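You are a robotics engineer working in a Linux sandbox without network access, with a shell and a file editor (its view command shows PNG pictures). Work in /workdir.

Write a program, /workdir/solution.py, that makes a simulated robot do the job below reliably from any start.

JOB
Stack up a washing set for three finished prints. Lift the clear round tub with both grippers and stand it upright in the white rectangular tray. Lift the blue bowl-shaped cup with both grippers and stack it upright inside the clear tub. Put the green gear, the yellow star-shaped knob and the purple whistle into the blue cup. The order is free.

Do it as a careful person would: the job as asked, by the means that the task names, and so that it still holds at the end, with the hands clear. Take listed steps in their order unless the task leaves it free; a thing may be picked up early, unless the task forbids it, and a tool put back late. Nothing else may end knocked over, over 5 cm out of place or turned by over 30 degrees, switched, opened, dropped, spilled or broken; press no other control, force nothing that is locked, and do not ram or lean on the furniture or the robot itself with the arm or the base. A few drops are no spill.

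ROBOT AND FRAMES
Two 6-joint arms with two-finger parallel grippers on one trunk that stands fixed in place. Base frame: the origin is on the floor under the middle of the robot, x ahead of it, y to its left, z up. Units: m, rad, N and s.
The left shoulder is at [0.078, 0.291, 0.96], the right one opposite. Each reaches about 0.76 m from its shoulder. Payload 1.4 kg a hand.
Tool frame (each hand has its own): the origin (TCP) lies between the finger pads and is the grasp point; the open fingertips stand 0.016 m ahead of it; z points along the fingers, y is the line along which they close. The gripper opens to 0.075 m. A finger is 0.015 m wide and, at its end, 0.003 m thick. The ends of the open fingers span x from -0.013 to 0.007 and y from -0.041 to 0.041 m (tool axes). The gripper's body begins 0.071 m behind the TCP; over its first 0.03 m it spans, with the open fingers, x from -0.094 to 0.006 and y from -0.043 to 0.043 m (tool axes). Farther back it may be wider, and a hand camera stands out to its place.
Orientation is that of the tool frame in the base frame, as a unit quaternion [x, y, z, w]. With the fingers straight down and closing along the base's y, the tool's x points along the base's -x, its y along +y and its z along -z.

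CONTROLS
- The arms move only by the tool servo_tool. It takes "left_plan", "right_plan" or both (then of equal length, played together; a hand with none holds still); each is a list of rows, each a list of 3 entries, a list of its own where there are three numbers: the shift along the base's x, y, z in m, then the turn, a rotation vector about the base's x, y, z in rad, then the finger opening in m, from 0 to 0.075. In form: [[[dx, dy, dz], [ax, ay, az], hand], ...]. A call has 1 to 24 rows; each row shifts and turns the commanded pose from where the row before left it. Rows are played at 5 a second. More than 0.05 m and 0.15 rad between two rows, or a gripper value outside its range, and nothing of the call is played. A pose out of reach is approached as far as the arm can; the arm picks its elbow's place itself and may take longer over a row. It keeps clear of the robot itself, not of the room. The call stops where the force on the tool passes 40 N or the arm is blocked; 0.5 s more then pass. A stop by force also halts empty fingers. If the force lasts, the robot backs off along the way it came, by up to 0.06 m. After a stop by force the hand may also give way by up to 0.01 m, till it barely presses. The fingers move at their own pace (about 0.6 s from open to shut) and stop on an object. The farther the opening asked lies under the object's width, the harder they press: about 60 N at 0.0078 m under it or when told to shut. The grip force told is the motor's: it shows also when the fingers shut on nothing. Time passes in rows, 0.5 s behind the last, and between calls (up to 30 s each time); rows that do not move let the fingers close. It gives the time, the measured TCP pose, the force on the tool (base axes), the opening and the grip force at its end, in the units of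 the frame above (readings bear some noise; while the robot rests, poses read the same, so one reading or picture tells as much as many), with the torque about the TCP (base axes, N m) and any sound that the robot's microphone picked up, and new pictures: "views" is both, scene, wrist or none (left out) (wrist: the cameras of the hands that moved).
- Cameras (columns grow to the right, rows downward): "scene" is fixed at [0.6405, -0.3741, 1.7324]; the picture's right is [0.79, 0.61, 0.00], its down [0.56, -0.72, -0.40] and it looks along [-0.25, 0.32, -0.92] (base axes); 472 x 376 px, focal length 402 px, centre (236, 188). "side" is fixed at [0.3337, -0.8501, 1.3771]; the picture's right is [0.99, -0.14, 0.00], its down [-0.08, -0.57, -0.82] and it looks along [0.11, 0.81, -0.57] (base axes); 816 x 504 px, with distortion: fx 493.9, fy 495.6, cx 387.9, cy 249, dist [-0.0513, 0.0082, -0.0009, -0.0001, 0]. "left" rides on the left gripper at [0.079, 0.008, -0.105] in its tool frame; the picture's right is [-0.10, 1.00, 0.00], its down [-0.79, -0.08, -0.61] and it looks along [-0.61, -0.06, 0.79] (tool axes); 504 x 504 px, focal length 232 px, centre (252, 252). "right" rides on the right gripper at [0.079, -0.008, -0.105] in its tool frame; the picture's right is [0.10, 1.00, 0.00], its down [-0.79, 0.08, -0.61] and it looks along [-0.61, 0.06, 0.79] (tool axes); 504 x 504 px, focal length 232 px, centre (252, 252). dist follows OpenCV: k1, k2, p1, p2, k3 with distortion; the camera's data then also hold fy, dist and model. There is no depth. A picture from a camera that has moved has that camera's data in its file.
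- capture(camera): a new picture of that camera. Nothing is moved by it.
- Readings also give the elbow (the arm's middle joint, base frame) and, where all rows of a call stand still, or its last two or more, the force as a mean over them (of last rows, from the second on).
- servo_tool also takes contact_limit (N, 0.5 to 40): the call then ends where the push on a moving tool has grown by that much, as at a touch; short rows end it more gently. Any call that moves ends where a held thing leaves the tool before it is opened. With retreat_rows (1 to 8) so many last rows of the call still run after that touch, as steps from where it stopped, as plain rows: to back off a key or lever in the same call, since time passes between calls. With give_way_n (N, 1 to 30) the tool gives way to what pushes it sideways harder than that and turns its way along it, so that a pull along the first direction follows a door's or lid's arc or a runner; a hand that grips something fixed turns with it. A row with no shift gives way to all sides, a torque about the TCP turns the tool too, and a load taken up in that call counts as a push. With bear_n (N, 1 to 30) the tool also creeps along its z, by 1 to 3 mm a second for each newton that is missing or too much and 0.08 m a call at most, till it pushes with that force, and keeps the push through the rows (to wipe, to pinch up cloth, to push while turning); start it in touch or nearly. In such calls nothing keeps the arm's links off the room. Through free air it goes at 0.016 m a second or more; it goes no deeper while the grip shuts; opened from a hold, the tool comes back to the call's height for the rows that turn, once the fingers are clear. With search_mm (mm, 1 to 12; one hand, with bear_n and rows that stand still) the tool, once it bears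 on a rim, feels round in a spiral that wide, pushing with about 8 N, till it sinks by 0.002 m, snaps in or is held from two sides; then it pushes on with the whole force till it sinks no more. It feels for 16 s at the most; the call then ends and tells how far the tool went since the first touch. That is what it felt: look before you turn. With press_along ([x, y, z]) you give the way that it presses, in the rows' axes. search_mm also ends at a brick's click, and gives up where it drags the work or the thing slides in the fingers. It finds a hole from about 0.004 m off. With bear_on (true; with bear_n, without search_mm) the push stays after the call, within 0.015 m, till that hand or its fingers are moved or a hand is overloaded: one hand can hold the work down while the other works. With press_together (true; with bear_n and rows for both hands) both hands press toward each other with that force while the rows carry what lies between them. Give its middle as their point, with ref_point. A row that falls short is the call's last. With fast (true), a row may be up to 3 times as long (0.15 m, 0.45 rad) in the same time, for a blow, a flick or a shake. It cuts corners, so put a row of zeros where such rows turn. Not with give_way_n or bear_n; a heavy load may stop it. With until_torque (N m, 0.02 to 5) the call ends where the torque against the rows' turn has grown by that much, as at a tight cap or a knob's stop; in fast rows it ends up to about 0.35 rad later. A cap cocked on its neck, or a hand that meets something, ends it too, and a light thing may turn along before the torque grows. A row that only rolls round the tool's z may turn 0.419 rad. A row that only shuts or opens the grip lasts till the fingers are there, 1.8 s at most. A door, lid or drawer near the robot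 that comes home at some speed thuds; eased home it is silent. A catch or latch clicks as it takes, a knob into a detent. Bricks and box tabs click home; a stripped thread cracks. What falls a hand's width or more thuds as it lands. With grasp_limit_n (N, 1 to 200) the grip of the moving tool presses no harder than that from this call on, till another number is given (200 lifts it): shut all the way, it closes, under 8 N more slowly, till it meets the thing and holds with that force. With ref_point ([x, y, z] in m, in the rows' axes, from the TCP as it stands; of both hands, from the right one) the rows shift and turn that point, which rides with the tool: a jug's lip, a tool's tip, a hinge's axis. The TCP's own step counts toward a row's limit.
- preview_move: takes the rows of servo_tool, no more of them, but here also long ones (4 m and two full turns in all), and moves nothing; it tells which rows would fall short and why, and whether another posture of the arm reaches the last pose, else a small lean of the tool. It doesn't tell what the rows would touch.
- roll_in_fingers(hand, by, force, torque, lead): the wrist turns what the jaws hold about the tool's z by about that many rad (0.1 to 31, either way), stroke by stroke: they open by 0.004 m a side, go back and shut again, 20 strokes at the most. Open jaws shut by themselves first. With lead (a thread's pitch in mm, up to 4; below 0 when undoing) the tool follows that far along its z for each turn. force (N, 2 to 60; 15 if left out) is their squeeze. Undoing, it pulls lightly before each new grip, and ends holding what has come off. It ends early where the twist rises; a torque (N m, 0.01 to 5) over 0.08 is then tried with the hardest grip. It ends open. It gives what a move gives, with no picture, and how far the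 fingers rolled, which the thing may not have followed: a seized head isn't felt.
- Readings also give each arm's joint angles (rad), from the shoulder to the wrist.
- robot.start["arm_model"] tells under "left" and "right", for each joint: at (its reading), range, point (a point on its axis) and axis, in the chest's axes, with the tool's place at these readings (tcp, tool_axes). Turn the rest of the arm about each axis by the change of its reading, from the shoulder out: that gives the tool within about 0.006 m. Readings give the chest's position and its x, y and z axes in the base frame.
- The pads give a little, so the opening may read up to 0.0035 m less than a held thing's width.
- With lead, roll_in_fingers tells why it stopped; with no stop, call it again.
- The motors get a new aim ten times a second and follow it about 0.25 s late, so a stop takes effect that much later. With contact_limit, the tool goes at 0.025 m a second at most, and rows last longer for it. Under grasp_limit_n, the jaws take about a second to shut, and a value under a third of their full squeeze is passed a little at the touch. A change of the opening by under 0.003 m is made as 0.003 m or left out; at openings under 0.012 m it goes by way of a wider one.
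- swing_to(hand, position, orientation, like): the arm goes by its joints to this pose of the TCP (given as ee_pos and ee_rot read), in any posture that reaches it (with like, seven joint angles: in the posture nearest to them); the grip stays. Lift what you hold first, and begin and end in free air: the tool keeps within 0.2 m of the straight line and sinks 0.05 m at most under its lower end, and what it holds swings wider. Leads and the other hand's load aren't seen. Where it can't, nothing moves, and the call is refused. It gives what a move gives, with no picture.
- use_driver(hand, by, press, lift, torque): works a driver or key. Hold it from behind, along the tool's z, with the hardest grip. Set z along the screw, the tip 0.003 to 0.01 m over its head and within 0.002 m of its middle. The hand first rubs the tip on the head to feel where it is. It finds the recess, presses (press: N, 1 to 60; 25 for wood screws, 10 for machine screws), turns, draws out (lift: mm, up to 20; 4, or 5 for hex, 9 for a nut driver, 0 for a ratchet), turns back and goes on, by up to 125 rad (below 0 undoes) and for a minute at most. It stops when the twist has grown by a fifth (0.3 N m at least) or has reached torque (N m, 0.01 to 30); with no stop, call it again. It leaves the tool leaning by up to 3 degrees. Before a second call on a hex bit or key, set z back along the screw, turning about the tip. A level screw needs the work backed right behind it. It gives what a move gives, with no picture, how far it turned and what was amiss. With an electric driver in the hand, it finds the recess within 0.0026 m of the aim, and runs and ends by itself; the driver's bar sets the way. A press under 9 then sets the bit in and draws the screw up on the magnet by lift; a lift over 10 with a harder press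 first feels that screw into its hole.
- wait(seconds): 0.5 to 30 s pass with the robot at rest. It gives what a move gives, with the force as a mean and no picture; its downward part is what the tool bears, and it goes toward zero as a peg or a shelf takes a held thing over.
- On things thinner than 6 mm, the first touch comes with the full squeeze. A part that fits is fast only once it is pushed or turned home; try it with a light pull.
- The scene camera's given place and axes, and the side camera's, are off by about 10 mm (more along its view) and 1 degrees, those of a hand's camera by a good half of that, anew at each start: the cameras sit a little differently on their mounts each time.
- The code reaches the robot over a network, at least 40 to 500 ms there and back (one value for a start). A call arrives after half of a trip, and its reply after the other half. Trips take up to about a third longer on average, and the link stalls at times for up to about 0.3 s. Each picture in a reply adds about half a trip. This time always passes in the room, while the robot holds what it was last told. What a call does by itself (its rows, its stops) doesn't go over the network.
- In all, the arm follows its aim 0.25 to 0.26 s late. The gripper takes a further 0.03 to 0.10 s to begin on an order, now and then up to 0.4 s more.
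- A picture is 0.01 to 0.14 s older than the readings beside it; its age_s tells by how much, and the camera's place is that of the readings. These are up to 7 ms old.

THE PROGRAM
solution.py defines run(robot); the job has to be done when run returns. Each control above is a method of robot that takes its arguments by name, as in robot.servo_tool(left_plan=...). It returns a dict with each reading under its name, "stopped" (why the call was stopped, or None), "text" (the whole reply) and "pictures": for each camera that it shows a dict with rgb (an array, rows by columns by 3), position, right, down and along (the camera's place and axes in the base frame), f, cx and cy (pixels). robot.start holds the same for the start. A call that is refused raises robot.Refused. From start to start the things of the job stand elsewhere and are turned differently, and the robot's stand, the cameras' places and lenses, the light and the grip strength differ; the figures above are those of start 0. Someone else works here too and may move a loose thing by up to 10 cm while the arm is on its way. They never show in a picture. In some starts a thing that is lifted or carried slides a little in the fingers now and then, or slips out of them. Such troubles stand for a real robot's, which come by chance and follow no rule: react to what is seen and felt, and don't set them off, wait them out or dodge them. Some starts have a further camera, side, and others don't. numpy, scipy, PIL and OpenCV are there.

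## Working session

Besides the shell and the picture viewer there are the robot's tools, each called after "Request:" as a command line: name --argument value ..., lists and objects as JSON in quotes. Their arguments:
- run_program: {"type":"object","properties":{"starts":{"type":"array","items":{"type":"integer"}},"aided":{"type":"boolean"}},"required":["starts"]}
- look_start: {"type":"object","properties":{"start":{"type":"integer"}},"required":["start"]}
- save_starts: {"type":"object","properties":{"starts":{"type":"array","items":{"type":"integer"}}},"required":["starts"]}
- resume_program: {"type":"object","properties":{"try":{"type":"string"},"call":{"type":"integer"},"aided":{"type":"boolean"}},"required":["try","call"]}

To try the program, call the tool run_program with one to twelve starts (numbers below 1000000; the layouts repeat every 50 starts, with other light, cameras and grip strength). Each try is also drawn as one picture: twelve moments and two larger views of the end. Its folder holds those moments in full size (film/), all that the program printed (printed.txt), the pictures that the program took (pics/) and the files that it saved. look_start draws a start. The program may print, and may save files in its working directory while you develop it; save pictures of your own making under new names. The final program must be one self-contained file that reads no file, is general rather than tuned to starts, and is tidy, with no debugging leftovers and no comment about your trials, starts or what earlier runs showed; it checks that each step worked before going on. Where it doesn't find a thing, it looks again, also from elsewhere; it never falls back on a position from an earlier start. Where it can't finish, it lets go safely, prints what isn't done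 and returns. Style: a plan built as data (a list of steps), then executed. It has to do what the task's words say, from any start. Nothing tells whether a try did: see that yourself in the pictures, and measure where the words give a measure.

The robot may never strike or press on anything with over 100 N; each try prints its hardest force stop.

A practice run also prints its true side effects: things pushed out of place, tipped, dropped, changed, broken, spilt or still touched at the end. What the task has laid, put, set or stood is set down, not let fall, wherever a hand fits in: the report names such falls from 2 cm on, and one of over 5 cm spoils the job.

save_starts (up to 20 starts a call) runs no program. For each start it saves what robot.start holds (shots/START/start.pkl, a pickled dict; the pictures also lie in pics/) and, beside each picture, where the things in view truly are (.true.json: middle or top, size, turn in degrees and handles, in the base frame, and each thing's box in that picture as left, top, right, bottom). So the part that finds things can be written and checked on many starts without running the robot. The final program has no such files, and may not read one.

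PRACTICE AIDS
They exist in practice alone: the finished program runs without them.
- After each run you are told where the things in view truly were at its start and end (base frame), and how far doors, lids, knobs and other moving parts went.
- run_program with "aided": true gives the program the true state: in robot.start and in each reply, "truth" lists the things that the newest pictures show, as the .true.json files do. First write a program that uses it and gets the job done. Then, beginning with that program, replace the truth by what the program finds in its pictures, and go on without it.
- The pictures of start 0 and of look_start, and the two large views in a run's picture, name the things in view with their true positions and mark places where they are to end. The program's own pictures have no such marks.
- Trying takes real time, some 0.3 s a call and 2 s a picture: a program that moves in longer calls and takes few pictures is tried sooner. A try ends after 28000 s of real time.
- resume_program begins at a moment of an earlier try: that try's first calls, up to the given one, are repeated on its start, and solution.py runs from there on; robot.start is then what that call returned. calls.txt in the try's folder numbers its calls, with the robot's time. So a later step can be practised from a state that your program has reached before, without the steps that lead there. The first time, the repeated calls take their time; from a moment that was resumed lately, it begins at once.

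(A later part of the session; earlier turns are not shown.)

```bash
cd /workdir; cat src/p3*.py; cat dev/rec.py; for f in calls st st2 lead; do echo "--- $f"; cat dev/$f.py; done
```

```text
# ---------------------------------------------------------------- what the robot believes

PLAUSIBLE, CERTAIN = 0.5, 0.68  # the quality of a sighting where a thing is expected, and elsewhere
FARTHEST_MOVE = 0.17
JOINT_OFFSET = deg([1.0, 2.0, 3.0, 3.0, 2.5, 3.0])
JOINT_PLAY = deg([0.1, 0.17, 0.17, 0.25, 0.25, 0.25])  # the part of the offsets that changes with posture
UNPLACED = np.diag([0.1, 0.1, 1.0]) ** 2
CREEP = np.diag([0.001, 0.001, 0.01]) ** 2  # between two sightings, so that an old view never outweighs a new one


class Model:
    """A Kalman filter over the scene camera's error, the joints' offsets and the things' places."""

    def __init__(self, start):
        sizes = {"scene": 6, **{key: 6 for hand in SIDE for key in (hand, hand + " play")}, **dict.fromkeys(THINGS, 3)}
        ends = np.cumsum(list(sizes.values()))
        self.slots = {key: slice(end - sizes[key], end) for key, end in zip(sizes, ends)}
        self.mean = np.zeros(ends[-1])
        self.covariance = np.diag(np.concatenate([[0.01, 0.01, 0.014], deg([0.7] * 3), *[JOINT_OFFSET, JOINT_PLAY] * 2,
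                                                  *[np.sqrt(np.diag(UNPLACED))] * len(THINGS)]) ** 2)
        self.scene = Camera.of(start["pictures"]["scene"])
        self.mounts, self.posture = {}, {}
        for hand in SIDE:
            self.posture[hand] = np.delete(start[hand + "_joint angles"], 2)
            position, axes = forward(hand, self.posture[hand])
            self.mounts[hand] = Camera.of(start["pictures"][hand]).riding_on(-axes.T @ position, axes.T)
            self.expect_true_fingertips(hand)
        self.known = set()  # the things whose places are believed
        self.failures = Counter()  # of attempts to put each thing away; a print may have tumbled in them
        self.snags = []  # vessels' names, each with a point about its foot where a pinch met something
        self.bench = Bench(level(0.0), WORKSPACE[0, 0], np.ones((1, 1)))

    def expect_true_fingertips(self, hand):
        """The offsets turn the hand by degrees, yet move its fingertips by millimetres only."""
        q = inverse(hand, np.array([0.42, 0.2 * SIDE[hand], 0.85]), attitude(0.0, deg(12)))[0]
        slopes = (forward(hand, q + 1e-5 * np.eye(6))[0] - forward(hand, q)[0]).T / 1e-5 @ self.selector(hand)
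        shared = self.covariance @ slopes.T
        self.covariance -= shared @ np.linalg.solve(slopes @ shared + 0.0035 ** 2 * np.eye(3), shared.T)

    def selector(self, key):
        """The matrix that takes a camera's error, or a thing's place, from the state."""
        rows = np.eye(len(self.mean))
        return rows[self.slots[key]] + (rows[self.slots[key + " play"]] if key in SIDE else 0)

    def joint_error(self, hand):
        return self.mean[self.slots[hand]] + self.mean[self.slots[hand + " play"]]

    def place(self, name):
        return self.mean[self.slots[name]].copy()

    def camera(self, source, error=None):
        error = self.selector(source) @ self.mean if error is None else error
        if source == "scene":
            return self.scene.nudged(error)
        return self.mounts[source].riding_on(*forward(source, self.posture[source] + error))

    def relocate(self, name, place):
        """Forget where a thing was: it is now somewhere about this place."""
        slot = self.slots[name]
        self.mean[slot] = place
        self.covariance[slot, :] = self.covariance[:, slot] = 0
        self.covariance[slot, slot] = UNPLACED
        self.known.add(name)

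    def take_posture(self, hand, joints):
        """What was learned about the joints' play fades as the arm goes elsewhere."""
        kept, slot = np.exp(-norm(joints - self.posture[hand]) / 0.8), self.slots[hand + " play"]
        self.posture[hand] = joints
        self.mean[slot] *= kept
        self.covariance[slot, :] *= kept
        self.covariance[:, slot] *= kept
        self.covariance[slot, slot] += (1 - kept ** 2) * np.diag(JOINT_PLAY ** 2)

    def weigh(self, source, sightings):
        """The state and its covariance after these sightings, and how surprising they were."""
        select = np.vstack([self.selector(key) for key in (source, *sightings)])
        mean, covariance = select @ self.mean, select @ self.covariance @ select.T

        def misfit(estimate):
            camera = self.camera(source, estimate[:6])
            parts = [sighting.misfit(camera, place)
                     for sighting, place in zip(sightings.values(), estimate[6:].reshape(-1, 3))]
            # In the coarse scene picture an outline's size tells nothing about its distance.
            return np.concatenate([part - part.mean() * (source == "scene") for part in parts])

        start = np.concatenate([mean[:6], *[sighting.place for sighting in sightings.values()]])
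        periods = np.array([THINGS[name].period for name in sightings])
        start[8::3] = mean[8::3] + wrap(start[8::3] - mean[8::3], periods)
        estimate, spread, residuals = fit(misfit, mean, covariance, start, scales=(30, 8, 3, 1.5, 1.5))
        information = np.linalg.inv(covariance)
        gain = self.covariance @ select.T @ information
        surprise = (estimate - mean) @ information @ (estimate - mean) + loss(residuals) - loss(misfit(start))
        return self.mean + gain @ (estimate - mean), self.covariance - gain @ (covariance - spread) @ gain.T, surprise

    def update(self, source, sightings):
        """Take sightings in and return those accepted; a thing that clearly shows elsewhere has been moved."""
        steady = {name: sighting for name, sighting in sightings.items() if name in self.known}
        for name in steady:
            self.covariance[self.slots[name], self.slots[name]] += CREEP
        while steady and self.weigh(source, steady)[2] > 20 + 6 * len(steady):
            def surprise_without(name):
                others = {other: sighting for other, sighting in steady.items() if other != name}
                return self.weigh(source, others)[2] if others else 0

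            del steady[min(steady, key=surprise_without)]
        fresh = {name: sighting for name, sighting in sightings.items()
                 if name not in steady and sighting.quality > CERTAIN}
        for name, sighting in fresh.items():
            self.relocate(name, sighting.place)
        accepted = steady | fresh
        if accepted:
            self.mean, self.covariance, _ = self.weigh(source, accepted)
        return set(accepted)

    def observe(self, source, picture, wanted, sought):
        """Find the wanted things in a picture and learn from them; returns the names of those found.

        A rim is only traced where it is expected, unless it is among those sought.
        """
        def best(name, candidates):
            credible = [found for found in candidates if found and found.quality > PLAUSIBLE
                        and (source == "scene" or camera.depth(foot(found.place)) < 0.5)
                        and (name not in self.known or norm((found.place - self.place(name))[:2]) < FARTHEST_MOVE)
                        and self.bench.from_clutter(found.place) > 0]
            return {name: max(credible, key=lambda found: found.quality)} if credible else {}

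        def patch(name, outlines):
            tumbled = name in PRINTS and name in sought and self.failures[name] > 0
            return best(name, [match_patch(picture, camera, name, outline, tumbled)
                               for outline in outlines if name in wanted])

        camera = self.camera(source)
        patches = patch("cup", picture.patches("cup"))
        mouth = cup_mouth(picture, camera, patches["cup"].place if patches else self.place("cup"))
        for name in PRINTS:
            outlines = [outline for outline in picture.patches(name) if sample(mouth, outline, 0).mean() < 0.5]
            patches |= patch(name, outlines)
        found = self.update(source, patches)

        camera, rims = self.camera(source), {}
        for name in RIMS:
            if name in wanted:
                traces = [trace_rim(picture, camera, name, self.place(name))] if name in self.known else []
                if name in sought and not any(trace and trace.quality > CERTAIN for trace in traces):
                    traces += [trace_rim(picture, camera, name, place, share=0.7)
                               for place in likely_rims(picture, camera, name)]
                rims |= best(name, traces)
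        return found | self.update(source, rims)




# ---- dev only
import pickle, time as _time
np.set_printoptions(precision=3,suppress=True,linewidth=170)
class Rec:
    def __init__(s,robot): s.r=robot; s.start=robot.start; s.Refused=robot.Refused; s.log=[('start',{},s.slim(robot.start))]
    def slim(s,r):
        r=dict(r); r['pictures']={c:{k:v for k,v in p.items() if k!='rgb'} for c,p in r.get('pictures',{}).items()}; return r
    def note(s,tag,**kw): s.log.append(('note:'+tag,kw,{}))
    def __getattr__(s,n):
        def f(**kw):
            r=getattr(s.r,n)(**kw); s.log.append((n,kw,s.slim(r))); return r
        return f
def _desc(m):
    g=[]
    for h,G in m.grips.items():
        hd=heading_of(np.cross(G.axes[:,1],UP)); R=about(2,-hd)@G.axes
        g.append(f'{h[0]} h{np.degrees(hd):.0f} t{np.degrees(np.arcsin(R[0,2])):.0f} l{np.degrees(np.arcsin(R[2,1])):.0f}')
    return f"{'slide' if m.height is None else 'carry'} {m.name} {m.start[:2]}->{m.goal[:2]} z{(m.goal[2]-.75)*1000:.0f} T{np.degrees(m.goal[3]):.0f} {g} c{m.cost:.1f}"
_R=None
def _wrap(cls,name,before=None,after=None):
    f=getattr(cls,name)
    def g(s,*a,**k):
        if before: before(s,*a,**k)
        r=f(s,*a,**k)
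        if after: after(s,r,*a,**k)
        return r
    setattr(cls,name,g)
_wrap(Job,'perform',lambda s,m:m and _R.note('move',text=_desc(m),name=m.name))
_wrap(Job,'let_go',lambda s,m,*a:(_R.note('release',name=m.name,hands=list(m.grips)),_PEEK and _R.capture(camera='scene'),_PEEK and _R.note('peek')))
_wrap(Job,'record',lambda s,m:setattr(s,'_ld',s.planner.load(m.name)),lambda s,r,m:_R.note('record',places={n:s.model.place(n) for n in s._ld if n in s.model.known},forgot=[n for n in s._ld if n not in s.model.known],name=m.name))
_wrap(Job,'settle',None,lambda s,r,m,*a,**k:_R.note('settled',name=m.name,miss=r,within=k['within']))
_wrap(Job,'take',None,lambda s,r,m:_R.note('taken',name=m.name,miss=[p[0]-s.arms.pose(h)[0] for h,p in m.poses(m.start).items()],gap=[s.arms.gap(h) for h in m.grips]))
_wrap(Job,'survey',lambda s,*a:_R.note('survey'))
_wrap(Job,'confirm',lambda s,n,*a:_R.note('confirm',name=n))
_wrap(Model,'observe',None,lambda s,r,src,pic,w,so:_R.note('seen',src=src,found=sorted(r),wanted=sorted(w),sought=sorted(so),places={n:s.place(n) for n in s.known},mean=s.mean.copy(),mounts={h:(m.position,m.axes) for h,m in s.mounts.items()},hidden=np.packbits(pic.hidden>0)))
_wrap(Setback,'__init__',lambda s,why:_R.note('setback',why=why))
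_PEEK=False
_run=run
def run(robot):
    global _R,_PEEK
    _R=Rec(robot); t=_time.process_time(); _PEEK='truth' in robot.start
    try: _run(_R)
    finally:
        pickle.dump(_R.log,open('log.pkl','wb')); print('cpu %.0f'%(_time.process_time()-t))
--- calls
import sys,pickle,glob,numpy as np
np.set_printoptions(precision=3,suppress=True,linewidth=200)
log=pickle.load(open(glob.glob(f'/workdir/runs/{sys.argv[1]}')[0]+'/log.pkl','rb')); c=0
for n,kw,r in log[1:]:
    if n.startswith('note'): continue
    c+=1
    if int(sys.argv[2])<=c<=int(sys.argv[3]):
        if n!='servo_tool': print(c,n,kw); continue
        print(c,r['time_s'],*[f"{h[0]} n{len(kw[h+'_plan'])} d{np.sum([x[0] for x in kw[h+'_plan']],0)} op{kw[h+'_plan'][-1][2]:.3f} at{np.array(r[h+'_ee_pos'])} gap{r[h+'_finger_gap']} F{r[h+'_grasp_force']} f{r[h+'_force']}" for h in('left','right') if h+'_plan' in kw],r['stopped'] or '',r.get('sound') or '')
--- st
import sys,glob,pickle
exec(open('/workdir/src/p1_geometry.py').read())
np.set_printoptions(precision=1,suppress=True,linewidth=190)
def walk(run):
    log=pickle.load(open(run+'/log.pkl','rb')); r0=log[0][2]; c=0; prev=r0; name=None
    aim={h:(np.array(r0[h+'_ee_pos']),Rotation.from_quat(r0[h+'_ee_rot']).as_matrix()) for h in SIDE}
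    for n,kw,r in log[1:]:
        if n=='note:move': name=kw['name']
        if n.startswith('note'): continue
        c+=1
        if n=='swing_to': aim[kw['hand']]=(np.array(kw['position']),Rotation.from_quat(kw['orientation']).as_matrix())
        if n!='servo_tool': continue
        for h in SIDE:
            if h+'_plan' not in kw: continue
            a0=inverse(h,*aim[h])[0]
            for x in kw[h+'_plan']: aim[h]=(aim[h][0]+x[0],turn(x[1])@aim[h][1])
            yield dict(c=c,h=h,name=name,n=len(kw[h+'_plan']),op=kw[h+'_plan'][-1][2],a0=a0,a1=inverse(h,*aim[h])[0],q0=np.delete(prev[h+'_joint angles'],2),q1=np.delete(r[h+'_joint angles'],2),i1=inverse(h,np.array(r[h+'_ee_pos']),Rotation.from_quat(r[h+'_ee_rot']).as_matrix())[0],last=np.abs(kw[h+'_plan'][-1][0]).max())
        prev=r
if __name__=='__main__':
    for e in walk(glob.glob('/workdir/runs/'+sys.argv[1])[0]):
        if int(sys.argv[2])<=e['c']<=int(sys.argv[3]): print(e['c'],e['n'],'dcmd',(e['a1']-e['a0'])*1e3,'dq',(e['q1']-e['q0'])*1e3,'lead',(e['a1']-e['q1'])*1e3,'ikdiff',(e['i1']-e['q1'])*1e3)
--- st2
import sys; A=sys.argv; sys.argv=['x']; __name__='x'
exec(open('/workdir/dev/st.py').read())
from scipy.optimize import least_squares
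for p in A[1].split(','):
  for run in sorted(glob.glob(f'/workdir/runs/{p}*')):
    log=pickle.load(open(run+'/log.pkl','rb')); sw=[n for n,_,_ in log if n=='swing_to']
    W=list(walk(run))
    for h in SIDE:
        L=[e for e in W if e['h']==h and e['op']>.02 and e['n']>3 and e['c']>int(A[2])]
        if len(L)<12: continue
        P,R=forward(h,np.array([e['a1'] for e in L])); q=np.array([e['q1'] for e in L]); s=np.tanh(np.array([e['q1']-e['q0'] for e in L])/.01)
        def res(x): return (inverse(h,P+x[:3],turn(x[3:6])@R)[0]-q-s*x[6:]).ravel()*1e3
        r=least_squares(res,np.zeros(12),loss='soft_l1',f_scale=3); r0=least_squares(lambda x:res(np.r_[np.zeros(6),x]),np.zeros(6),loss='soft_l1',f_scale=3)
        print(run[-11:],h[0],len(L),'sw',len(sw),'offset',r.x[:6]*1e3,'trail',r.x[6:]*1e3,'mad',np.median(abs(r.fun.reshape(-1,6)),0)[1:4],'without',np.median(abs(r0.fun.reshape(-1,6)),0)[1:4])
--- lead
import sys,glob,pickle,numpy as np
np.set_printoptions(precision=1,suppress=True,linewidth=170)
R=[]
for p in sys.argv[1].split(','):
  for run in sorted(glob.glob(f'/workdir/runs/{p}*')):
    log=pickle.load(open(run+'/log.pkl','rb')); aim={h:np.array(log[0][2][h+'_ee_pos']) for h in('left','right')}; prev=log[0][2]; c=0; hist=[]
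    for n,kw,r in log[1:]:
        if n=='note:move': name=kw['name']; text=kw['text']
        if n.startswith('note'): continue
        c+=1
        if n=='swing_to': aim[kw['hand']]=np.array(kw['position'])
        if n!='servo_tool': continue
        hs=[h for h in aim if h+'_plan' in kw]
        for h in hs:
            aim[h]=aim[h]+np.sum([x[0] for x in kw[h+'_plan']],0)
            if 'grasp_limit_n' in kw:
                R.append((name,run.split('/')[-1],c,(aim[h]-prev[h+'_ee_pos'])*1000,(np.array(r[h+'_ee_pos'])-prev[h+'_ee_pos'])*1000,prev[h+'_force'],r[h+'_finger_gap']*1000))
        prev=r
for n in('gear','whistle','knob','cup','tub','tray'):
    a=[x for x in R if x[0]==n]; L=np.array([x[3] for x in a]); J=np.array([np.linalg.norm(x[4]) for x in a])
    print(n,len(a),'lead',np.quantile(np.linalg.norm(L,axis=1),[.5,.9,1]),'z',np.quantile(L[:,2],[0,.1,.5,1]),'jump',np.quantile(J,[.5,.9,1]),'fz',np.quantile([x[5][2] for x in a],[0,.5,.9,1]),'gap',np.quantile([x[6] for x in a],[0,.1,.5,1]))
    for x in sorted(a,key=lambda x:x[3][2])[:3]: print('    ',*x[1:])
```

```bash
cd /workdir; export OMP_NUM_THREADS=1 OPENBLAS_NUM_THREADS=1; python3 dev/calls.py 021_start21 59 66; echo; python3 dev/calls.py 021_start21 143 152; echo;  python3 dev/calls.py 021_start21 169 195; echo; python3 dev/st2.py 021 7; python3 dev/lead.py 021; ls runs/021_start21 runs/021_start21/film; cat runs/021_start21/printed.txt
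```

```text
59 capture {'camera': 'scene'}
60 120.4 l n20 d[ 0.365 -0.261 -0.112] op0.048 at[0.615 0.069 0.894] gap0.0476 F0.1 f[-6.1, 2.7, -0.4]  
61 121.8 l n4 d[ 0.002  0.001 -0.059] op0.048 at[0.619 0.067 0.84 ] gap0.0476 F0.1 f[0.5, -0.1, 1.8]  
62 capture {'camera': 'left'}
63 123.7 l n5 d[-0.002 -0.002 -0.025] op0.048 at[0.618 0.066 0.815] gap0.0476 F0.1 f[0.6, 0.6, 2.2]  
64 125.5 l n6 d[-0.     0.001 -0.036] op0.048 at[0.623 0.063 0.788] gap0.0476 F0.0 f[-0.4, 0.2, 2.7]  
65 127.1 l n5 d[ 0.009 -0.004  0.048] op0.048 at[0.622 0.065 0.803] gap0.0476 F0.0 f[-0.3, 0.3, -2.7]  
66 128.5 l n3 d[0. 0. 0.] op0.054 at[0.622 0.064 0.804] gap0.0537 F0.0 f[-1.7, 1.0, -2.0]  

143 capture {'camera': 'scene'}
144 285.9 r n17 d[ 0.343  0.191 -0.105] op0.028 at[ 0.597 -0.14   0.902] gap0.0282 F0.2 f[-8.6, -2.1, -1.6]  
145 capture {'camera': 'right'}
146 287.7 r n5 d[-0.    -0.    -0.013] op0.028 at[ 0.595 -0.139  0.875] gap0.0282 F0.1 f[8.5, 1.4, 0.0]  
147 289.3 r n5 d[-0.002 -0.002 -0.05 ] op0.028 at[ 0.598 -0.14   0.844] gap0.0282 F0.1 f[0.1, -0.2, 2.0]  
148 290.3 r n2 d[-0.003  0.001  0.001] op0.028 at[ 0.592 -0.141  0.834] gap0.0282 F0.0 f[8.8, 2.7, 0.8]  
149 291.3 r n2 d[0.002 0.002 0.009] op0.028 at[ 0.592 -0.139  0.835] gap0.0282 F0.0 f[-3.6, -0.8, -1.0]  
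150 292.3 r n2 d[ 0.008 -0.002  0.019] op0.028 at[ 0.599 -0.138  0.854] gap0.0282 F0.1 f[-1.7, -0.4, -1.7]  
151 293.9 r n5 d[0.002 0.001 0.019] op0.028 at[ 0.603 -0.137  0.881] gap0.0282 F0.1 f[-5.0, -1.7, -1.5]  
152 296.1 r n3 d[0. 0. 0.] op0.034 at[ 0.603 -0.137  0.881] gap0.0343 F0.0 f[-1.0, 0.9, -0.1]  

169 capture {'camera': 'scene'}
170 341.4 l n21 d[ 0.295 -0.212 -0.108] op0.028 at[0.544 0.12  0.896] gap0.0286 F0.1 f[-3.6, 2.1, 0.2] r n21 d[ 0.281  0.373 -0.114] op0.028 at[0.533 0.045 0.893] gap0.0279 F0.0 f[-10.3, -9.8, -2.5]  
171 342.4 l n2 d[-0.002  0.002 -0.019] op0.028 at[0.547 0.119 0.882] gap0.0286 F0.0 f[-1.0, -0.2, 1.2] r n2 d[ 0.001 -0.001 -0.005] op0.028 at[0.533 0.043 0.876] gap0.0279 F0.0 f[3.6, 3.3, 0.2]  
172 capture {'camera': 'left'}
173 capture {'camera': 'right'}
174 344.4 l n5 d[ 0.    -0.001 -0.024] op0.028 at[0.548 0.118 0.858] gap0.0286 F0.0 f[-0.1, 0.5, 2.3] r n5 d[ 0.001  0.    -0.024] op0.028 at[0.537 0.045 0.863] gap0.0279 F0.0 f[7.4, 6.3, 0.7]  
175 346.4 l n6 d[-0.     0.001 -0.036] op0.028 at[0.549 0.118 0.822] gap0.0286 F0.1 f[0.2, 0.9, 1.5] r n6 d[-0.002 -0.002 -0.048] op0.028 at[0.535 0.045 0.821] gap0.0279 F0.1 f[2.8, 2.5, 1.9]  
176 347.4 r n2 d[-0.001 -0.002  0.006] op0.028 at[0.53  0.041 0.814] gap0.0279 F0.1 f[4.7, 4.0, -0.6]  
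177 348.3 r n2 d[0.003 0.002 0.008] op0.028 at[0.532 0.042 0.815] gap0.0279 F0.1 f[8.7, 6.1, -1.4]  
178 349.3 r n2 d[0.003 0.004 0.015] op0.028 at[0.536 0.045 0.828] gap0.0279 F0.1 f[2.8, 3.0, -3.1]  
179 350.9 l n5 d[0.005 0.    0.035] op0.028 at[0.548 0.119 0.838] gap0.0286 F0.0 f[0.5, 0.0, -2.1] r n5 d[ 0.001 -0.     0.017] op0.028 at[0.537 0.044 0.842] gap0.0279 F0.0 f[0.4, 0.0, -2.4]  
180 352.3 l n3 d[0. 0. 0.] op0.035 at[0.549 0.12  0.839] gap0.0343 F0.1 f[3.1, 0.3, -1.9] r n3 d[0. 0. 0.] op0.034 at[0.538 0.044 0.846] gap0.034 F0.2 f[4.2, 3.2, -0.9]  
181 354.1 l n6 d[0.    0.002 0.028] op0.035 at[0.548 0.121 0.865] gap0.0343 F0.0 f[0.1, 0.2, -2.5] r n6 d[ 0.001 -0.001  0.027] op0.034 at[0.541 0.044 0.874] gap0.034 F0.0 f[-1.8, -1.5, -1.6]  
182 355.3 l n3 d[-0.002  0.001  0.028] op0.035 at[0.546 0.124 0.892] gap0.0343 F0.0 f[0.2, 0.1, -2.8] r n3 d[0.002 0.    0.019] op0.034 at[0.544 0.046 0.901] gap0.034 F0.1 f[-2.7, -1.8, -1.2]  
183 360.1 l n21 d[-0.296  0.207  0.096] op0.035 at[0.255 0.328 1.   ] gap0.0343 F0.1 f[4.7, -1.0, 3.0] r n21 d[-0.291 -0.374  0.099] op0.034 at[ 0.256 -0.327  1.003] gap0.034 F0.1 f[2.5, 0.4, 2.0]  
184 capture {'camera': 'scene'}
185 369.6 l n21 d[ 0.304 -0.217 -0.108] op0.028 at[0.554 0.114 0.896] gap0.0279 F0.1 f[-4.6, 1.9, -0.3] r n21 d[ 0.259  0.377 -0.11 ] op0.028 at[0.514 0.048 0.898] gap0.0279 F0.1 f[-1.4, -1.0, 0.7]  
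186 370.8 l n3 d[-0.002  0.003 -0.019] op0.028 at[0.555 0.114 0.882] gap0.0279 F0.1 f[1.1, 0.5, 1.0] r n3 d[ 0.    -0.    -0.008] op0.028 at[0.511 0.046 0.874] gap0.0279 F0.1 f[6.4, 4.3, 0.4]  
187 capture {'camera': 'left'}
188 capture {'camera': 'right'}
189 372.8 l n5 d[-0.001 -0.001 -0.024] op0.028 at[0.556 0.112 0.858] gap0.0279 F0.1 f[1.0, 0.2, 1.7] r n5 d[-0.001  0.001 -0.023] op0.028 at[0.512 0.049 0.856] gap0.0279 F0.1 f[7.2, 5.6, 0.2]  
190 374.4 l n5 d[-0.     0.001 -0.036] op0.028 at[0.557 0.112 0.822] gap0.0279 F0.0 f[-0.1, 0.2, 2.6] r n5 d[-0.002 -0.002 -0.05 ] op0.028 at[0.512 0.049 0.819] gap0.0279 F0.0 f[-1.0, -0.8, 1.3]  
191 375.4 r n2 d[-0.003 -0.     0.003] op0.028 at[0.506 0.046 0.81 ] gap0.0279 F0.0 f[3.6, 3.6, -0.5]  
192 376.4 r n2 d[0.002 0.002 0.01 ] op0.028 at[0.507 0.047 0.813] gap0.0279 F0.1 f[1.9, -0.1, -2.3]  
193 377.4 r n2 d[0.007 0.002 0.016] op0.028 at[0.513 0.052 0.832] gap0.0279 F0.0 f[-1.9, -1.6, -1.8]  
194 379.0 l n5 d[ 0.004 -0.     0.035] op0.028 at[0.555 0.113 0.837] gap0.0279 F0.1 f[0.8, -0.3, -2.8] r n5 d[0.001 0.002 0.019] op0.028 at[0.515 0.053 0.85 ] gap0.0279 F0.0 f[0.6, 0.1, -1.6]  
195 380.2 l n3 d[0. 0. 0.] op0.034 at[0.556 0.113 0.838] gap0.034 F0.1 f[1.6, 0.7, -0.9] r n3 d[0. 0. 0.] op0.034 at[0.515 0.052 0.85 ] gap0.034 F0.0 f[2.7, 2.3, -1.9]  

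021_start20 l 38 sw 2 offset [-0.3 -0.3 -1.   0.6  2.4 -0.2] trail [ 3.6 12.7  6.6  5.6  5.6  4.7] mad [2.9 3.7 2.9] without [3.1 4.5 3.3]
021_start20 r 35 sw 2 offset [ 0.4 -0.4  0.3  0.1  1.7 -0. ] trail [ 4.2 12.7  6.6  5.6  5.1  5.3] mad [3.4 5.8 4.4] without [4.5 8.6 5.5]
021_start21 l 102 sw 3 offset [-0.9 -0.6 -1.5  1.4  3.5  0.2] trail [ 3.2 13.9  6.9  7.   5.3  3.7] mad [4.7 5.2 4. ] without [5.8 5.8 4.7]
021_start21 r 93 sw 3 offset [ 3.7  1.   1.1  0.5 -0.3  0.7] trail [ 2.2 10.8  6.6  4.   4.5  3.9] mad [4.9 5.9 4.1] without [20.2 27.  13.7]
021_start22 l 45 sw 2 offset [-0.7  0.4 -0.9 -0.7  2.   0.3] trail [ 3.6 12.6  8.5  6.   5.1  3.6] mad [2.9 3.6 3.1] without [3.  4.8 4.1]
021_start22 r 33 sw 2 offset [-1.3 -0.3 -0.6 -1.2  3.2  0.8] trail [ 2.9 11.3 10.   6.7  6.5  4.8] mad [3.6 4.1 2.4] without [4.3 6.  2.9]
021_start23 l 39 sw 2 offset [-0.4  0.1  0.2  0.6  2.   0.9] trail [ 3.9 14.3  8.5  5.4  6.1  4.4] mad [3.8 5.3 4.6] without [4.  4.4 4.4]
021_start23 r 19 sw 2 offset [ 0.2  0.8  0.6  1.9 -1.9  1.9] trail [ 3.5 11.4  4.1  4.5  4.6  3.5] mad [4.8 1.8 2. ] without [5.7 2.7 2.2]
021_start24 l 40 sw 2 offset [-0.2 -0.  -0.  -0.3 -0.7 -1.1] trail [ 4.4 11.7  6.6  5.9  5.3  4.1] mad [4.2 3.8 3.1] without [3.9 3.6 3.4]
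021_start24 r 18 sw 2 offset [-0.3  0.2  0.9  1.6 -0.  -0.6] trail [ 2.6 12.2  4.9  4.5  3.7  5.6] mad [4.6 4.  2.5] without [5.2 3.9 3.6]
021_start25 l 41 sw 2 offset [-0.1  0.1 -0.3  0.2 -1.5  0.1] trail [ 4.7 11.9  8.2  7.4  6.2  4.1] mad [3.3 3.2 2.8] without [3.  4.3 5.4]
021_start25 r 24 sw 2 offset [-0.5 -0.2 -0.2 -0.7  2.6  0.9] trail [ 3.5 13.1  9.5  6.4  3.9  3.6] mad [2.7 2.8 2.5] without [3.  2.9 4.4]
021_start26 l 37 sw 2 offset [ 0.  -0.1 -1.2  0.6  1.2  0.4] trail [ 3.6 13.6  6.9  6.8  4.8  5.2] mad [4.7 5.5 2.6] without [4.5 6.3 3. ]
021_start26 r 13 sw 2 offset [-0.7 -0.2 -0.5 -2.3  3.8 -1.7] trail [ 2.5 11.7  4.9  3.8  4.1  4.2] mad [5.2 2.2 1.6] without [5.7 2.  4.9]
021_start27 l 43 sw 2 offset [-0.9 -0.6 -0.8  1.   2.7 -0.5] trail [ 3.5 11.9  6.1  4.8  4.8  5.4] mad [3.6 3.2 2.5] without [3.9 2.5 3.2]
021_start27 r 30 sw 2 offset [-0.4  0.   0.1  0.6  1.4 -1.5] trail [4.2 9.5 7.3 6.7 6.3 6.4] mad [3.  3.3 2.7] without [3.2 3.5 3.3]
021_start28 l 39 sw 2 offset [ 0.3 -0.  -0.8  1.   2.9  0.6] trail [ 2.4 13.9  6.4  6.2  5.8  3.8] mad [4.7 5.7 3.9] without [5.7 7.9 5.6]
021_start28 r 18 sw 2 offset [-0.5  0.1 -0.3 -0.1  2.4 -0.4] trail [ 2.6 13.3  7.7  5.7  5.6  4.3] mad [2.6 2.6 1.7] without [2.8 2.5 3.5]
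021_start29 l 41 sw 2 offset [ 0.1 -0.  -0.5  0.4 -1.5  1.1] trail [ 4.1 10.6  5.6  3.9  5.8  4.8] mad [3.5 4.4 3.8] without [3.8 5.2 6.1]
021_start29 r 12 sw 2 offset [-0.5 -0.4 -0.1  0.2  2.1 -0.2] trail [ 2.8 14.6  5.5  6.9  4.4  6.5] mad [2.1 1.  1.3] without [2.9 1.  1.5]
gear 11 lead [ 8.   9.1 10.8] z [-10.2  -8.4  -7.4  -5.4] jump [1.9 3.5 4.3] fz [0.7 1.6 2.2 2.4] gap [16.  16.  16.5 16.8]
     021_start24 36 [ -3.5  -0.8 -10.2] [-0.3 -0.6 -3.4] [0.3, 0.3, 1.6] 16.5
     021_start21 24 [-1.6  2.9 -8.4] [-1.1  0.6 -4.1] [0.6, -1.2, 1.6] 16.7
     021_start26 24 [-2.   1.9 -8. ] [ 0.  -0.5 -2.2] [0.4, -0.2, 1.3] 16.8
whistle 11 lead [ 7.9  9.8 10.8] z [-10.1  -9.4  -7.4  -3.9] jump [2.3 4.9 6. ] fz [1.  1.9 2.5 3.8] gap [15.3 21.4 23.1 23.6]
     021_start26 42 [ -3.3   2.  -10.1] [-1.5  1.  -4.6] [-10.6, 5.1, 3.8] 22.3
     021_start22 66 [-2.8  0.6 -9.4] [-1.3  0.  -5.9] [0.0, 0.9, 1.0] 23.599999999999998
     021_start21 40 [ 0.3 -0.1 -8.3] [ 2.7 -1.2  0.9] [-6.5, 2.5, 1.4] 21.4
knob 12 lead [8.5 9.3 9.8] z [-9.2 -8.9 -7.9  3.3] jump [2.7 4.3 5.1] fz [-1.3  1.6  2.3  2.3] gap [15.8 16.  16.4 16.8]
     021_start21 118 [-3.1  1.8 -9.2] [-2.3  0.9 -4.5] [0.5, 1.4, 1.9] 16.299999999999997
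     021_start25 58 [-2.1  1.1 -9. ] [-0.7  0.2 -2.9] [-0.7, 0.0, 2.3] 16.0
     021_start26 58 [-0.6  4.  -8.4] [-0.7  1.  -1.9] [0.1, -0.6, 2.0] 16.6
cup 34 lead [ 8.4 10.1 11.4] z [-10.8  -9.9  -8.    8.2] jump [2.9 4.2 5. ] fz [-4.1  1.5  2.2  3.2] gap [1.9 2.6 3.8 4.6]
     021_start20 24 [ -3.2  -1.3 -10.8] [ 0.  -0.1 -1.7] [-0.6, -0.1, 0.7] 2.7
     021_start24 24 [ -2.1  -2.5 -10.5] [ 0.3  0.2 -2.8] [-0.6, -0.6, 1.6] 4.2
     021_start28 24 [ -1.9   0.4 -10.3] [ 0.3  0.1 -2.3] [0.3, 1.0, 0.6] 4.1000000000000005
tub 31 lead [ 8.5 10.  11.3] z [-11.   -9.4  -7.8  10.5] jump [2.6 4.5 5.6] fz [-2.2  1.5  2.4  2.8] gap [0.  2.7 4.4 6.1]
     021_start28 103 [ -1.   -2.5 -11. ] [ 0.3  0.3 -1.5] [-2.0, -0.5, 2.3] 5.1000000000000005
     021_start25 89 [ -2.9  -1.4 -10.4] [-1.3 -1.4 -2.9] [0.1, 0.3, 2.1] 3.8
     021_start23 100 [-2.2 -0.9 -9.6] [ 0.7 -0.5 -1.1] [1.2, 1.1, 1.5] 0.0
tray 10 lead [7.7 9.4 9.5] z [-8.9 -8.6 -6.7  7. ] jump [1.6 3.4 4.5] fz [-2.4  1.5  3.1  3.6] gap [2.3 2.3 2.6 2.7]
     021_start20 172 [-3.3 -0.3 -8.9] [-1.   0.1 -3.1] [0.6, 0.4, 1.2] 2.3
     021_start22 155 [-2.7  2.5 -8.6] [-1.1  0.2 -1.3] [0.2, -0.8, 3.0] 2.6
     021_start25 120 [-3.2  0.2 -8. ] [-1.2  0.7 -2.7] [-0.2, -0.1, 1.2] 2.6
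runs/021_start21:
calls.txt
film
film.png
log.pkl
pics
printed.txt
solution.py

runs/021_start21/film:
00_0s.png
01_44s.png
02_90s.png
03_115s.png
04_172s.png
05_245s.png
06_351s.png
07_417s.png
08_477s.png
09_535s.png
10_602s.png
11_690s.png
put the whistle into the cup: stopped in row 10 (left hand): the held thing left the tool; the commanded pose is now the measured one
put the whistle into the cup: the fingers do not get round the whistle
put the knob into the cup: the knob has moved
stack the cup in the tub: the fingers do not get round the tub
stack the cup in the tub: the fingers do not get round the cup
stack the cup in the tub: the fingers do not get round the cup
stack the cup in the tub: the fingers do not get round the cup
stand the tub in the tray: the fingers do not get round the tub
stand the tub in the tray: the fingers do not get round the tub
stand the tub in the tray: the fingers do not get round the tub
Not done: stack the cup in the tub
cpu 61
```

```bash
cd /workdir; export OMP_NUM_THREADS=1 OPENBLAS_NUM_THREADS=1; python3 dev/calls.py 021_start21 1 58 | cut -c1-260; python3 dev/st.py 021_start21 144 151;  python3 dev/st.py 021_start21 174 179; python3 dev/st.py 021_start21 60 66
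```

```text
1 3.6 l n15 d[0.21  0.171 0.082] op0.075 at[0.468 0.262 1.082] gap0.0751 F0.1 f[3.0, -1.5, 1.3] r n15 d[ 0.174 -0.108  0.06 ] op0.075 at[ 0.467 -0.261  1.083] gap0.0751 F0.1 f[3.4, 1.5, 2.5]  
2 capture {'camera': 'left'}
3 capture {'camera': 'right'}
4 7.7 l n15 d[-0.218  0.067 -0.085] op0.028 at[0.25  0.329 0.999] gap0.0282 F0.1 f[-1.5, -1.1, -2.0] r n15 d[-0.218 -0.067 -0.085] op0.028 at[ 0.25  -0.331  0.997] gap0.0275 F0.1 f[-3.0, 0.8, -1.8]  
5 swing_to {'hand': 'left', 'position': [0.25069103039150986, 0.3300273486923355, 0.9988107303040843], 'orientation': [0.0012319716987215315, 0.9999767414058798, -0.0037649788531799056, -0.005551921041129226], 'like': [-0.124, -0.122, 0.0, 1.869, 1.408, 1.569,
6 swing_to {'hand': 'right', 'position': [0.25069103039150986, -0.3300273486923355, 0.9988107303040843], 'orientation': [-0.0012319716987215304, 0.9999767414058798, 0.003764978853179907, -0.0055519210411292316], 'like': [-0.129, -0.126, 0.0, 1.878, 1.398, 1.57
7 capture {'camera': 'scene'}
8 13.5 l n14 d[ 0.25  -0.192 -0.043] op0.028 at[0.5   0.14  0.958] gap0.0282 F0.0 f[-4.1, 1.2, -0.8]  
9 capture {'camera': 'left'}
10 16.3 l n9 d[-0.076 -0.179  0.005] op0.028 at[ 0.427 -0.04   0.963] gap0.0282 F0.1 f[-6.1, 6.1, -2.8]  
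11 capture {'camera': 'left'}
12 20.9 l n18 d[-0.174  0.369  0.038] op0.028 at[0.254 0.33  0.999] gap0.0282 F0.1 f[3.5, 0.0, 1.4]  
13 24.2 r n14 d[ 0.25   0.192 -0.043] op0.028 at[ 0.497 -0.139  0.957] gap0.0275 F0.0 f[-5.7, -2.8, -2.8]  
14 capture {'camera': 'right'}
15 26.9 r n9 d[-0.074  0.177 -0.   ] op0.028 at[0.428 0.04  0.957] gap0.0275 F0.0 f[-2.2, -2.1, -1.7]  
16 capture {'camera': 'right'}
17 31.5 r n18 d[-0.176 -0.369  0.047] op0.028 at[ 0.254 -0.329  1.002] gap0.0275 F0.0 f[2.6, -0.3, 1.2]  
18 capture {'camera': 'scene'}
19 36.9 l n20 d[ 0.259 -0.358 -0.11 ] op0.040 at[ 0.51  -0.029  0.891] gap0.0401 F0.0 f[-2.6, 2.7, 0.3]  
20 38.4 l n4 d[ 0.     0.005 -0.054] op0.040 at[ 0.511 -0.028  0.843] gap0.0401 F0.0 f[0.1, -0.4, 2.0]  
21 capture {'camera': 'left'}
22 40.2 l n5 d[-0.    -0.    -0.022] op0.040 at[ 0.511 -0.028  0.821] gap0.0401 F0.1 f[1.3, -2.0, 1.3]  
23 41.9 l n5 d[-0.     0.    -0.036] op0.040 at[ 0.512 -0.028  0.785] gap0.0401 F0.1 f[0.6, -1.2, 1.6]  
24 44.2 l n3 d[0. 0. 0.] op0.000 at[ 0.511 -0.028  0.781] gap0.0167 F22.9 f[-2.2, 0.3, 1.4]  
25 47.6 l n14 d[ 0.003 -0.001  0.128] op0.000 at[ 0.512 -0.027  0.891] gap0.0167 F23.2 f[-0.5, 1.0, -1.7]  
26 51.2 l n15 d[ 0.017  0.192 -0.005] op0.000 at[0.531 0.164 0.891] gap0.0167 F23.3 f[4.9, -1.3, -0.4]  
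27 capture {'camera': 'left'}
28 52.5 l n2 d[ 0.004  0.003 -0.015] op0.000 at[0.532 0.167 0.887] gap0.0167 F23.5 f[-5.5, 0.6, -0.8]  
29 55.9 l n14 d[-0.003 -0.001 -0.102] op0.000 at[0.532 0.166 0.788] gap0.0167 F22.9 f[0.1, -0.3, 1.1]  
30 57.3 l n3 d[0. 0. 0.] op0.026 at[0.533 0.166 0.789] gap0.0258 F0.1 f[0.0, 1.3, 1.8]  
31 59.1 l n6 d[ 0.005 -0.002  0.044] op0.026 at[0.532 0.166 0.816] gap0.0258 F0.0 f[1.5, 0.2, -1.9]  
32 60.7 l n5 d[-0.002  0.001  0.074] op0.026 at[0.532 0.166 0.89 ] gap0.0258 F0.2 f[0.7, 0.0, -3.0]  
33 64.2 l n15 d[-0.283  0.163  0.1  ] op0.026 at[0.255 0.327 0.999] gap0.0258 F0.0 f[2.7, -0.1, 1.8]  
34 capture {'camera': 'scene'}
35 70.5 l n21 d[ 0.406 -0.254 -0.112] op0.048 at[0.656 0.077 0.894] gap0.0479 F0.0 f[-8.6, 4.2, -1.1]  
36 72.0 l n4 d[ 0.011 -0.002 -0.056] op0.048 at[0.668 0.072 0.837] gap0.0479 F0.1 f[9.7, -4.8, 0.4]  
37 capture {'camera': 'left'}
38 73.9 l n5 d[-0.004 -0.002 -0.03 ] op0.048 at[0.665 0.071 0.813] gap0.0479 F0.1 f[2.0, 0.3, 1.8]  
39 75.5 l n5 d[ 0.002  0.001 -0.033] op0.048 at[0.665 0.071 0.778] gap0.0479 F0.1 f[-6.5, 2.5, 1.4]  
40 77.8 l n3 d[0. 0. 0.] op0.000 at[0.668 0.07  0.778] gap0.0214 F25.1 f[-1.3, 2.1, 1.4]  
41 80.6 l n11 d[ 0.002 -0.001  0.103] op0.000 at[0.667 0.072 0.858] gap0.0007 F0.0 f[-1.0, 1.1, -1.3] stopped in row 10 (left hand): the held thing left the tool; the commanded pose is now the measured one 
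42 82.0 l n3 d[0. 0. 0.] op0.032 at[0.667 0.072 0.858] gap0.0316 F0.1 f[0.7, -0.9, 0.3]  
43 83.8 l n6 d[-0.001 -0.     0.024] op0.032 at[0.667 0.073 0.887] gap0.0316 F0.0 f[-12.0, 5.2, -0.9]  
44 84.8 l n2 d[-0.01   0.004  0.017] op0.032 at[0.653 0.079 0.892] gap0.0316 F0.1 f[12.9, -6.3, 0.6]  
45 89.6 l n21 d[-0.405  0.249  0.101] op0.032 at[0.254 0.327 1.001] gap0.0316 F0.0 f[3.5, -0.2, 1.2]  
46 swing_to {'hand': 'left', 'position': [0.2507184422069097, 0.3257097357450414, 1.0002531524977099], 'orientation': [-0.016974826178351422, 0.9997050011530959, -0.0070277748242398436, 0.01588635662205158], 'like': [-0.124, -0.147, 0.0, 1.874, 1.384, 1.56, -0
47 capture {'camera': 'scene'}
48 97.2 l n19 d[ 0.242 -0.163 -0.108] op0.028 at[0.492 0.165 0.893] gap0.0275 F0.1 f[-0.6, 0.1, 0.4]  
49 98.2 l n2 d[-0.002  0.004 -0.018] op0.028 at[0.493 0.166 0.879] gap0.0275 F0.0 f[-0.6, -0.3, 1.8]  
50 capture {'camera': 'left'}
51 99.9 l n4 d[-0.001  0.    -0.023] op0.028 at[0.492 0.167 0.856] gap0.0275 F0.0 f[1.1, -0.2, 0.3]  
52 101.5 l n5 d[-0.001 -0.    -0.036] op0.028 at[0.491 0.166 0.821] gap0.0275 F0.1 f[0.6, -0.1, 0.8]  
53 103.7 l n3 d[0. 0. 0.] op0.000 at[0.49  0.166 0.818] gap0.0037 F25.3 f[0.7, 0.2, 1.5]  
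54 105.5 l n6 d[0.001 0.034 0.009] op0.000 at[0.49  0.199 0.819] gap0.0037 F26.0 f[5.3, -1.8, -1.2]  
55 107.8 l n3 d[0. 0. 0.] op0.010 at[0.49  0.198 0.818] gap0.0095 F0.1 f[0.2, -0.4, -0.1]  
56 109.6 l n6 d[ 0.003 -0.003  0.031] op0.010 at[0.489 0.199 0.845] gap0.0095 F0.1 f[2.7, -0.1, -1.3]  
57 111.0 l n4 d[-0.002  0.001  0.049] op0.010 at[0.489 0.198 0.893] gap0.0095 F0.2 f[0.0, -0.1, -2.4]  
58 115.3 l n19 d[-0.239  0.129  0.098] op0.010 at[0.253 0.327 1.   ] gap0.0095 F0.1 f[2.5, -0.7, 1.9]  
144 17 dcmd [  390.5  1072.  -1019.   -496.2  -275.3  -482.8] dq [  382.  1072. -1047.  -473.  -272.  -487.] lead [  3.4 -11.3  39.2 -25.3  -8.5  -0.7] ikdiff [ 0.1 -1.3  3.3 -2.8 -0.9 -0.7]
146 5 dcmd [  0.8 -21.6  97.  -91.2   7.3  12.8] dq [  3.   0. 103. -98.   2.   4.] lead [  1.2 -32.9  33.2 -18.5  -3.2   8.1] ikdiff [-0.5  3.2 -5.7  6.3 -1.1 -0.6]
147 5 dcmd [  -2.4   48.5  102.  -124.7   -2.6   -2.2] dq [  -3.   21.   90. -115.   -2.    0.] lead [  1.8  -5.3  45.2 -28.2  -3.8   6. ] ikdiff [-1.  -2.3  3.8 -3.7 -0.4 -1.3]
148 2 dcmd [  2.4 -23.3  40.7 -24.7  -0.5   2.6] dq [  0.  -2.  40. -23.   0.   0.] lead [  4.2 -26.7  46.  -29.9  -4.3   8.5] ikdiff [ 0.2 -1.   2.4 -2.3 -0.1  1. ]
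149 2 dcmd [  2.4 -16.3   0.7  -1.7  -0.5   2.6] dq [  3.  -7.  11. -10.  -2.   2.] lead [  3.5 -36.   35.7 -21.5  -2.8   9.1] ikdiff [-0.4  1.1 -2.   1.9 -0.3 -0.2]
150 2 dcmd [ -5.   -9.3 -49.6  32.7   7.3   0.6] dq [ -1. -14. -40.  26.   4.   3.] lead [ -0.5 -31.3  26.1 -14.9   0.6   6.7] ikdiff [-0.6 -0.7 -1.   0.1 -2.1  0.7]
151 5 dcmd [  0.5   6.6 -88.5  88.1  -0.6  -6.7] dq [   0.   -3. -101.   91.    0.   -2.] lead [ -0.  -21.6  38.7 -17.8  -0.    2. ] ikdiff [-1.   1.5 -3.2  3.  -2.6  1.2]
174 5 dcmd [  2.2  34.   44.4 -79.9   2.5  -0.6] dq [  2.  37.  44. -82.   0.   2.] lead [  3.9  11.5   7.9 -10.9   0.2   6.7] ikdiff [ 0.8 -0.  -1.2  0.7  0.1  0.4]
174 5 dcmd [  0.   17.4  65.  -84.3   1.1  -1.6] dq [  0.   1.  63. -92.  -2.  -6.] lead [  2.9 -16.2  42.  -21.6   2.    3.9] ikdiff [-0.4  0.9 -0.1 -1.   1.5  0.7]
175 6 dcmd [  -1.2   58.8   53.9 -112.6   -0.    -1.8] dq [   0.   61.   49. -110.    0.    1.] lead [  2.6   9.3  12.7 -13.6   0.2   3.9] ikdiff [ 0.7 -0.7  0.1 -1.9  0.3 -0.5]
175 6 dcmd [  -0.    63.4   67.3 -109.9    2.7    6.4] dq [   2.   47.   79. -115.    2.    6.] lead [  0.9   0.1  30.4 -16.5   2.8   4.3] ikdiff [-0.3  0.4 -0.3  0.7 -0.5  0.3]
176 2 dcmd [ -1.9 -23.4  25.9 -13.   -2.7  -7. ] dq [ 0.  0. 24. -2.  0.  0.] lead [ -1.  -23.3  32.2 -27.5   0.   -2.7] ikdiff [-0.3 -0.6 -0.5 -0.2 -1.   0.7]
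177 2 dcmd [  0.  -12.9   1.9 -11.    0.    0. ] dq [ -2.  -3.   5. -19.  -2.   0.] lead [  1.  -33.1  29.1 -19.5   2.   -2.7] ikdiff [ 1.7 -0.6  0.9  1.4  2.7  0.6]
178 2 dcmd [  2.4  -9.9 -35.5  30.3   3.6   0. ] dq [  0. -11. -28.  23.   0.   0.] lead [  3.4 -32.   21.5 -12.2   5.7  -2.7] ikdiff [ 0.   1.6 -1.3  1.2  0.3  0.1]
179 5 dcmd [ -2.6 -56.4 -44.7  78.7  -0.2  -3.9] dq [ -2. -28. -26.  59.   0.  -1.] lead [  2.  -19.1  -6.    6.1   0.    1. ] ikdiff [ 0.3  1.3 -1.9  2.  -1.7 -1.9]
179 5 dcmd [ -3.4  -4.7 -63.2  76.5  -5.7   2.7] dq [ -1.   0. -61.  75.   0.  -2.] lead [  1.  -36.7  19.4 -10.7   0.    2. ] ikdiff [-0.5 -0.  -0.5  1.2  0.8  1.8]
60 20 dcmd [  525.6  1173.2 -1113.5  -659.     24.4   161.6] dq [  524.  1149. -1094.  -656.    26.   175.] lead [  4.1  17.2 -14.8   1.4   6.6   0.3] ikdiff [-1.  -0.4 -0.2  1.   1.4 -0.3]
61 4 dcmd [  -3.    51.4  133.9 -176.2   -5.1  -11.4] dq [   0.   45.  129. -176.    0.   -6.] lead [  1.1  23.6 -10.    1.1   1.5  -5.1] ikdiff [ 0.5 -0.9  1.2 -2.   1.8  2.5]
63 5 dcmd [  3.7  24.3  52.  -74.1   1.1  13. ] dq [  1.  31.  36. -63.   0.   2.] lead [ 3.7 16.9  6.  -9.9  2.6  5.9] ikdiff [ 1.1  1.  -0.1 -0.4  0.9  0.7]
64 6 dcmd [ -0.7  54.1  41.3 -95.4   0.   -2. ] dq [  2.  48.  28. -93.  -2.   2.] lead [  1.1  23.   19.4 -12.3   4.6   1.8] ikdiff [-0.3 -0.8  1.8 -1.5  1.6  0.7]
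65 5 dcmd [ -1.1 -65.8 -47.1  68.9  -4.6  -1.8] dq [ -2. -21. -26.  54.   0.   0.] lead [  2.  -21.8  -1.8   2.6   0.   -0. ] ikdiff [ 0.1  0.8 -1.9  2.1  0.8 -0.3]
66 3 dcmd [0. 0. 0. 0. 0. 0.] dq [ 0.  0. -3.  4.  2.  0.] lead [  2.  -21.8   1.2  -1.4  -2.   -0. ] ikdiff [ 0.5 -1.9  3.8 -3.8 -0.5 -0. ]
```

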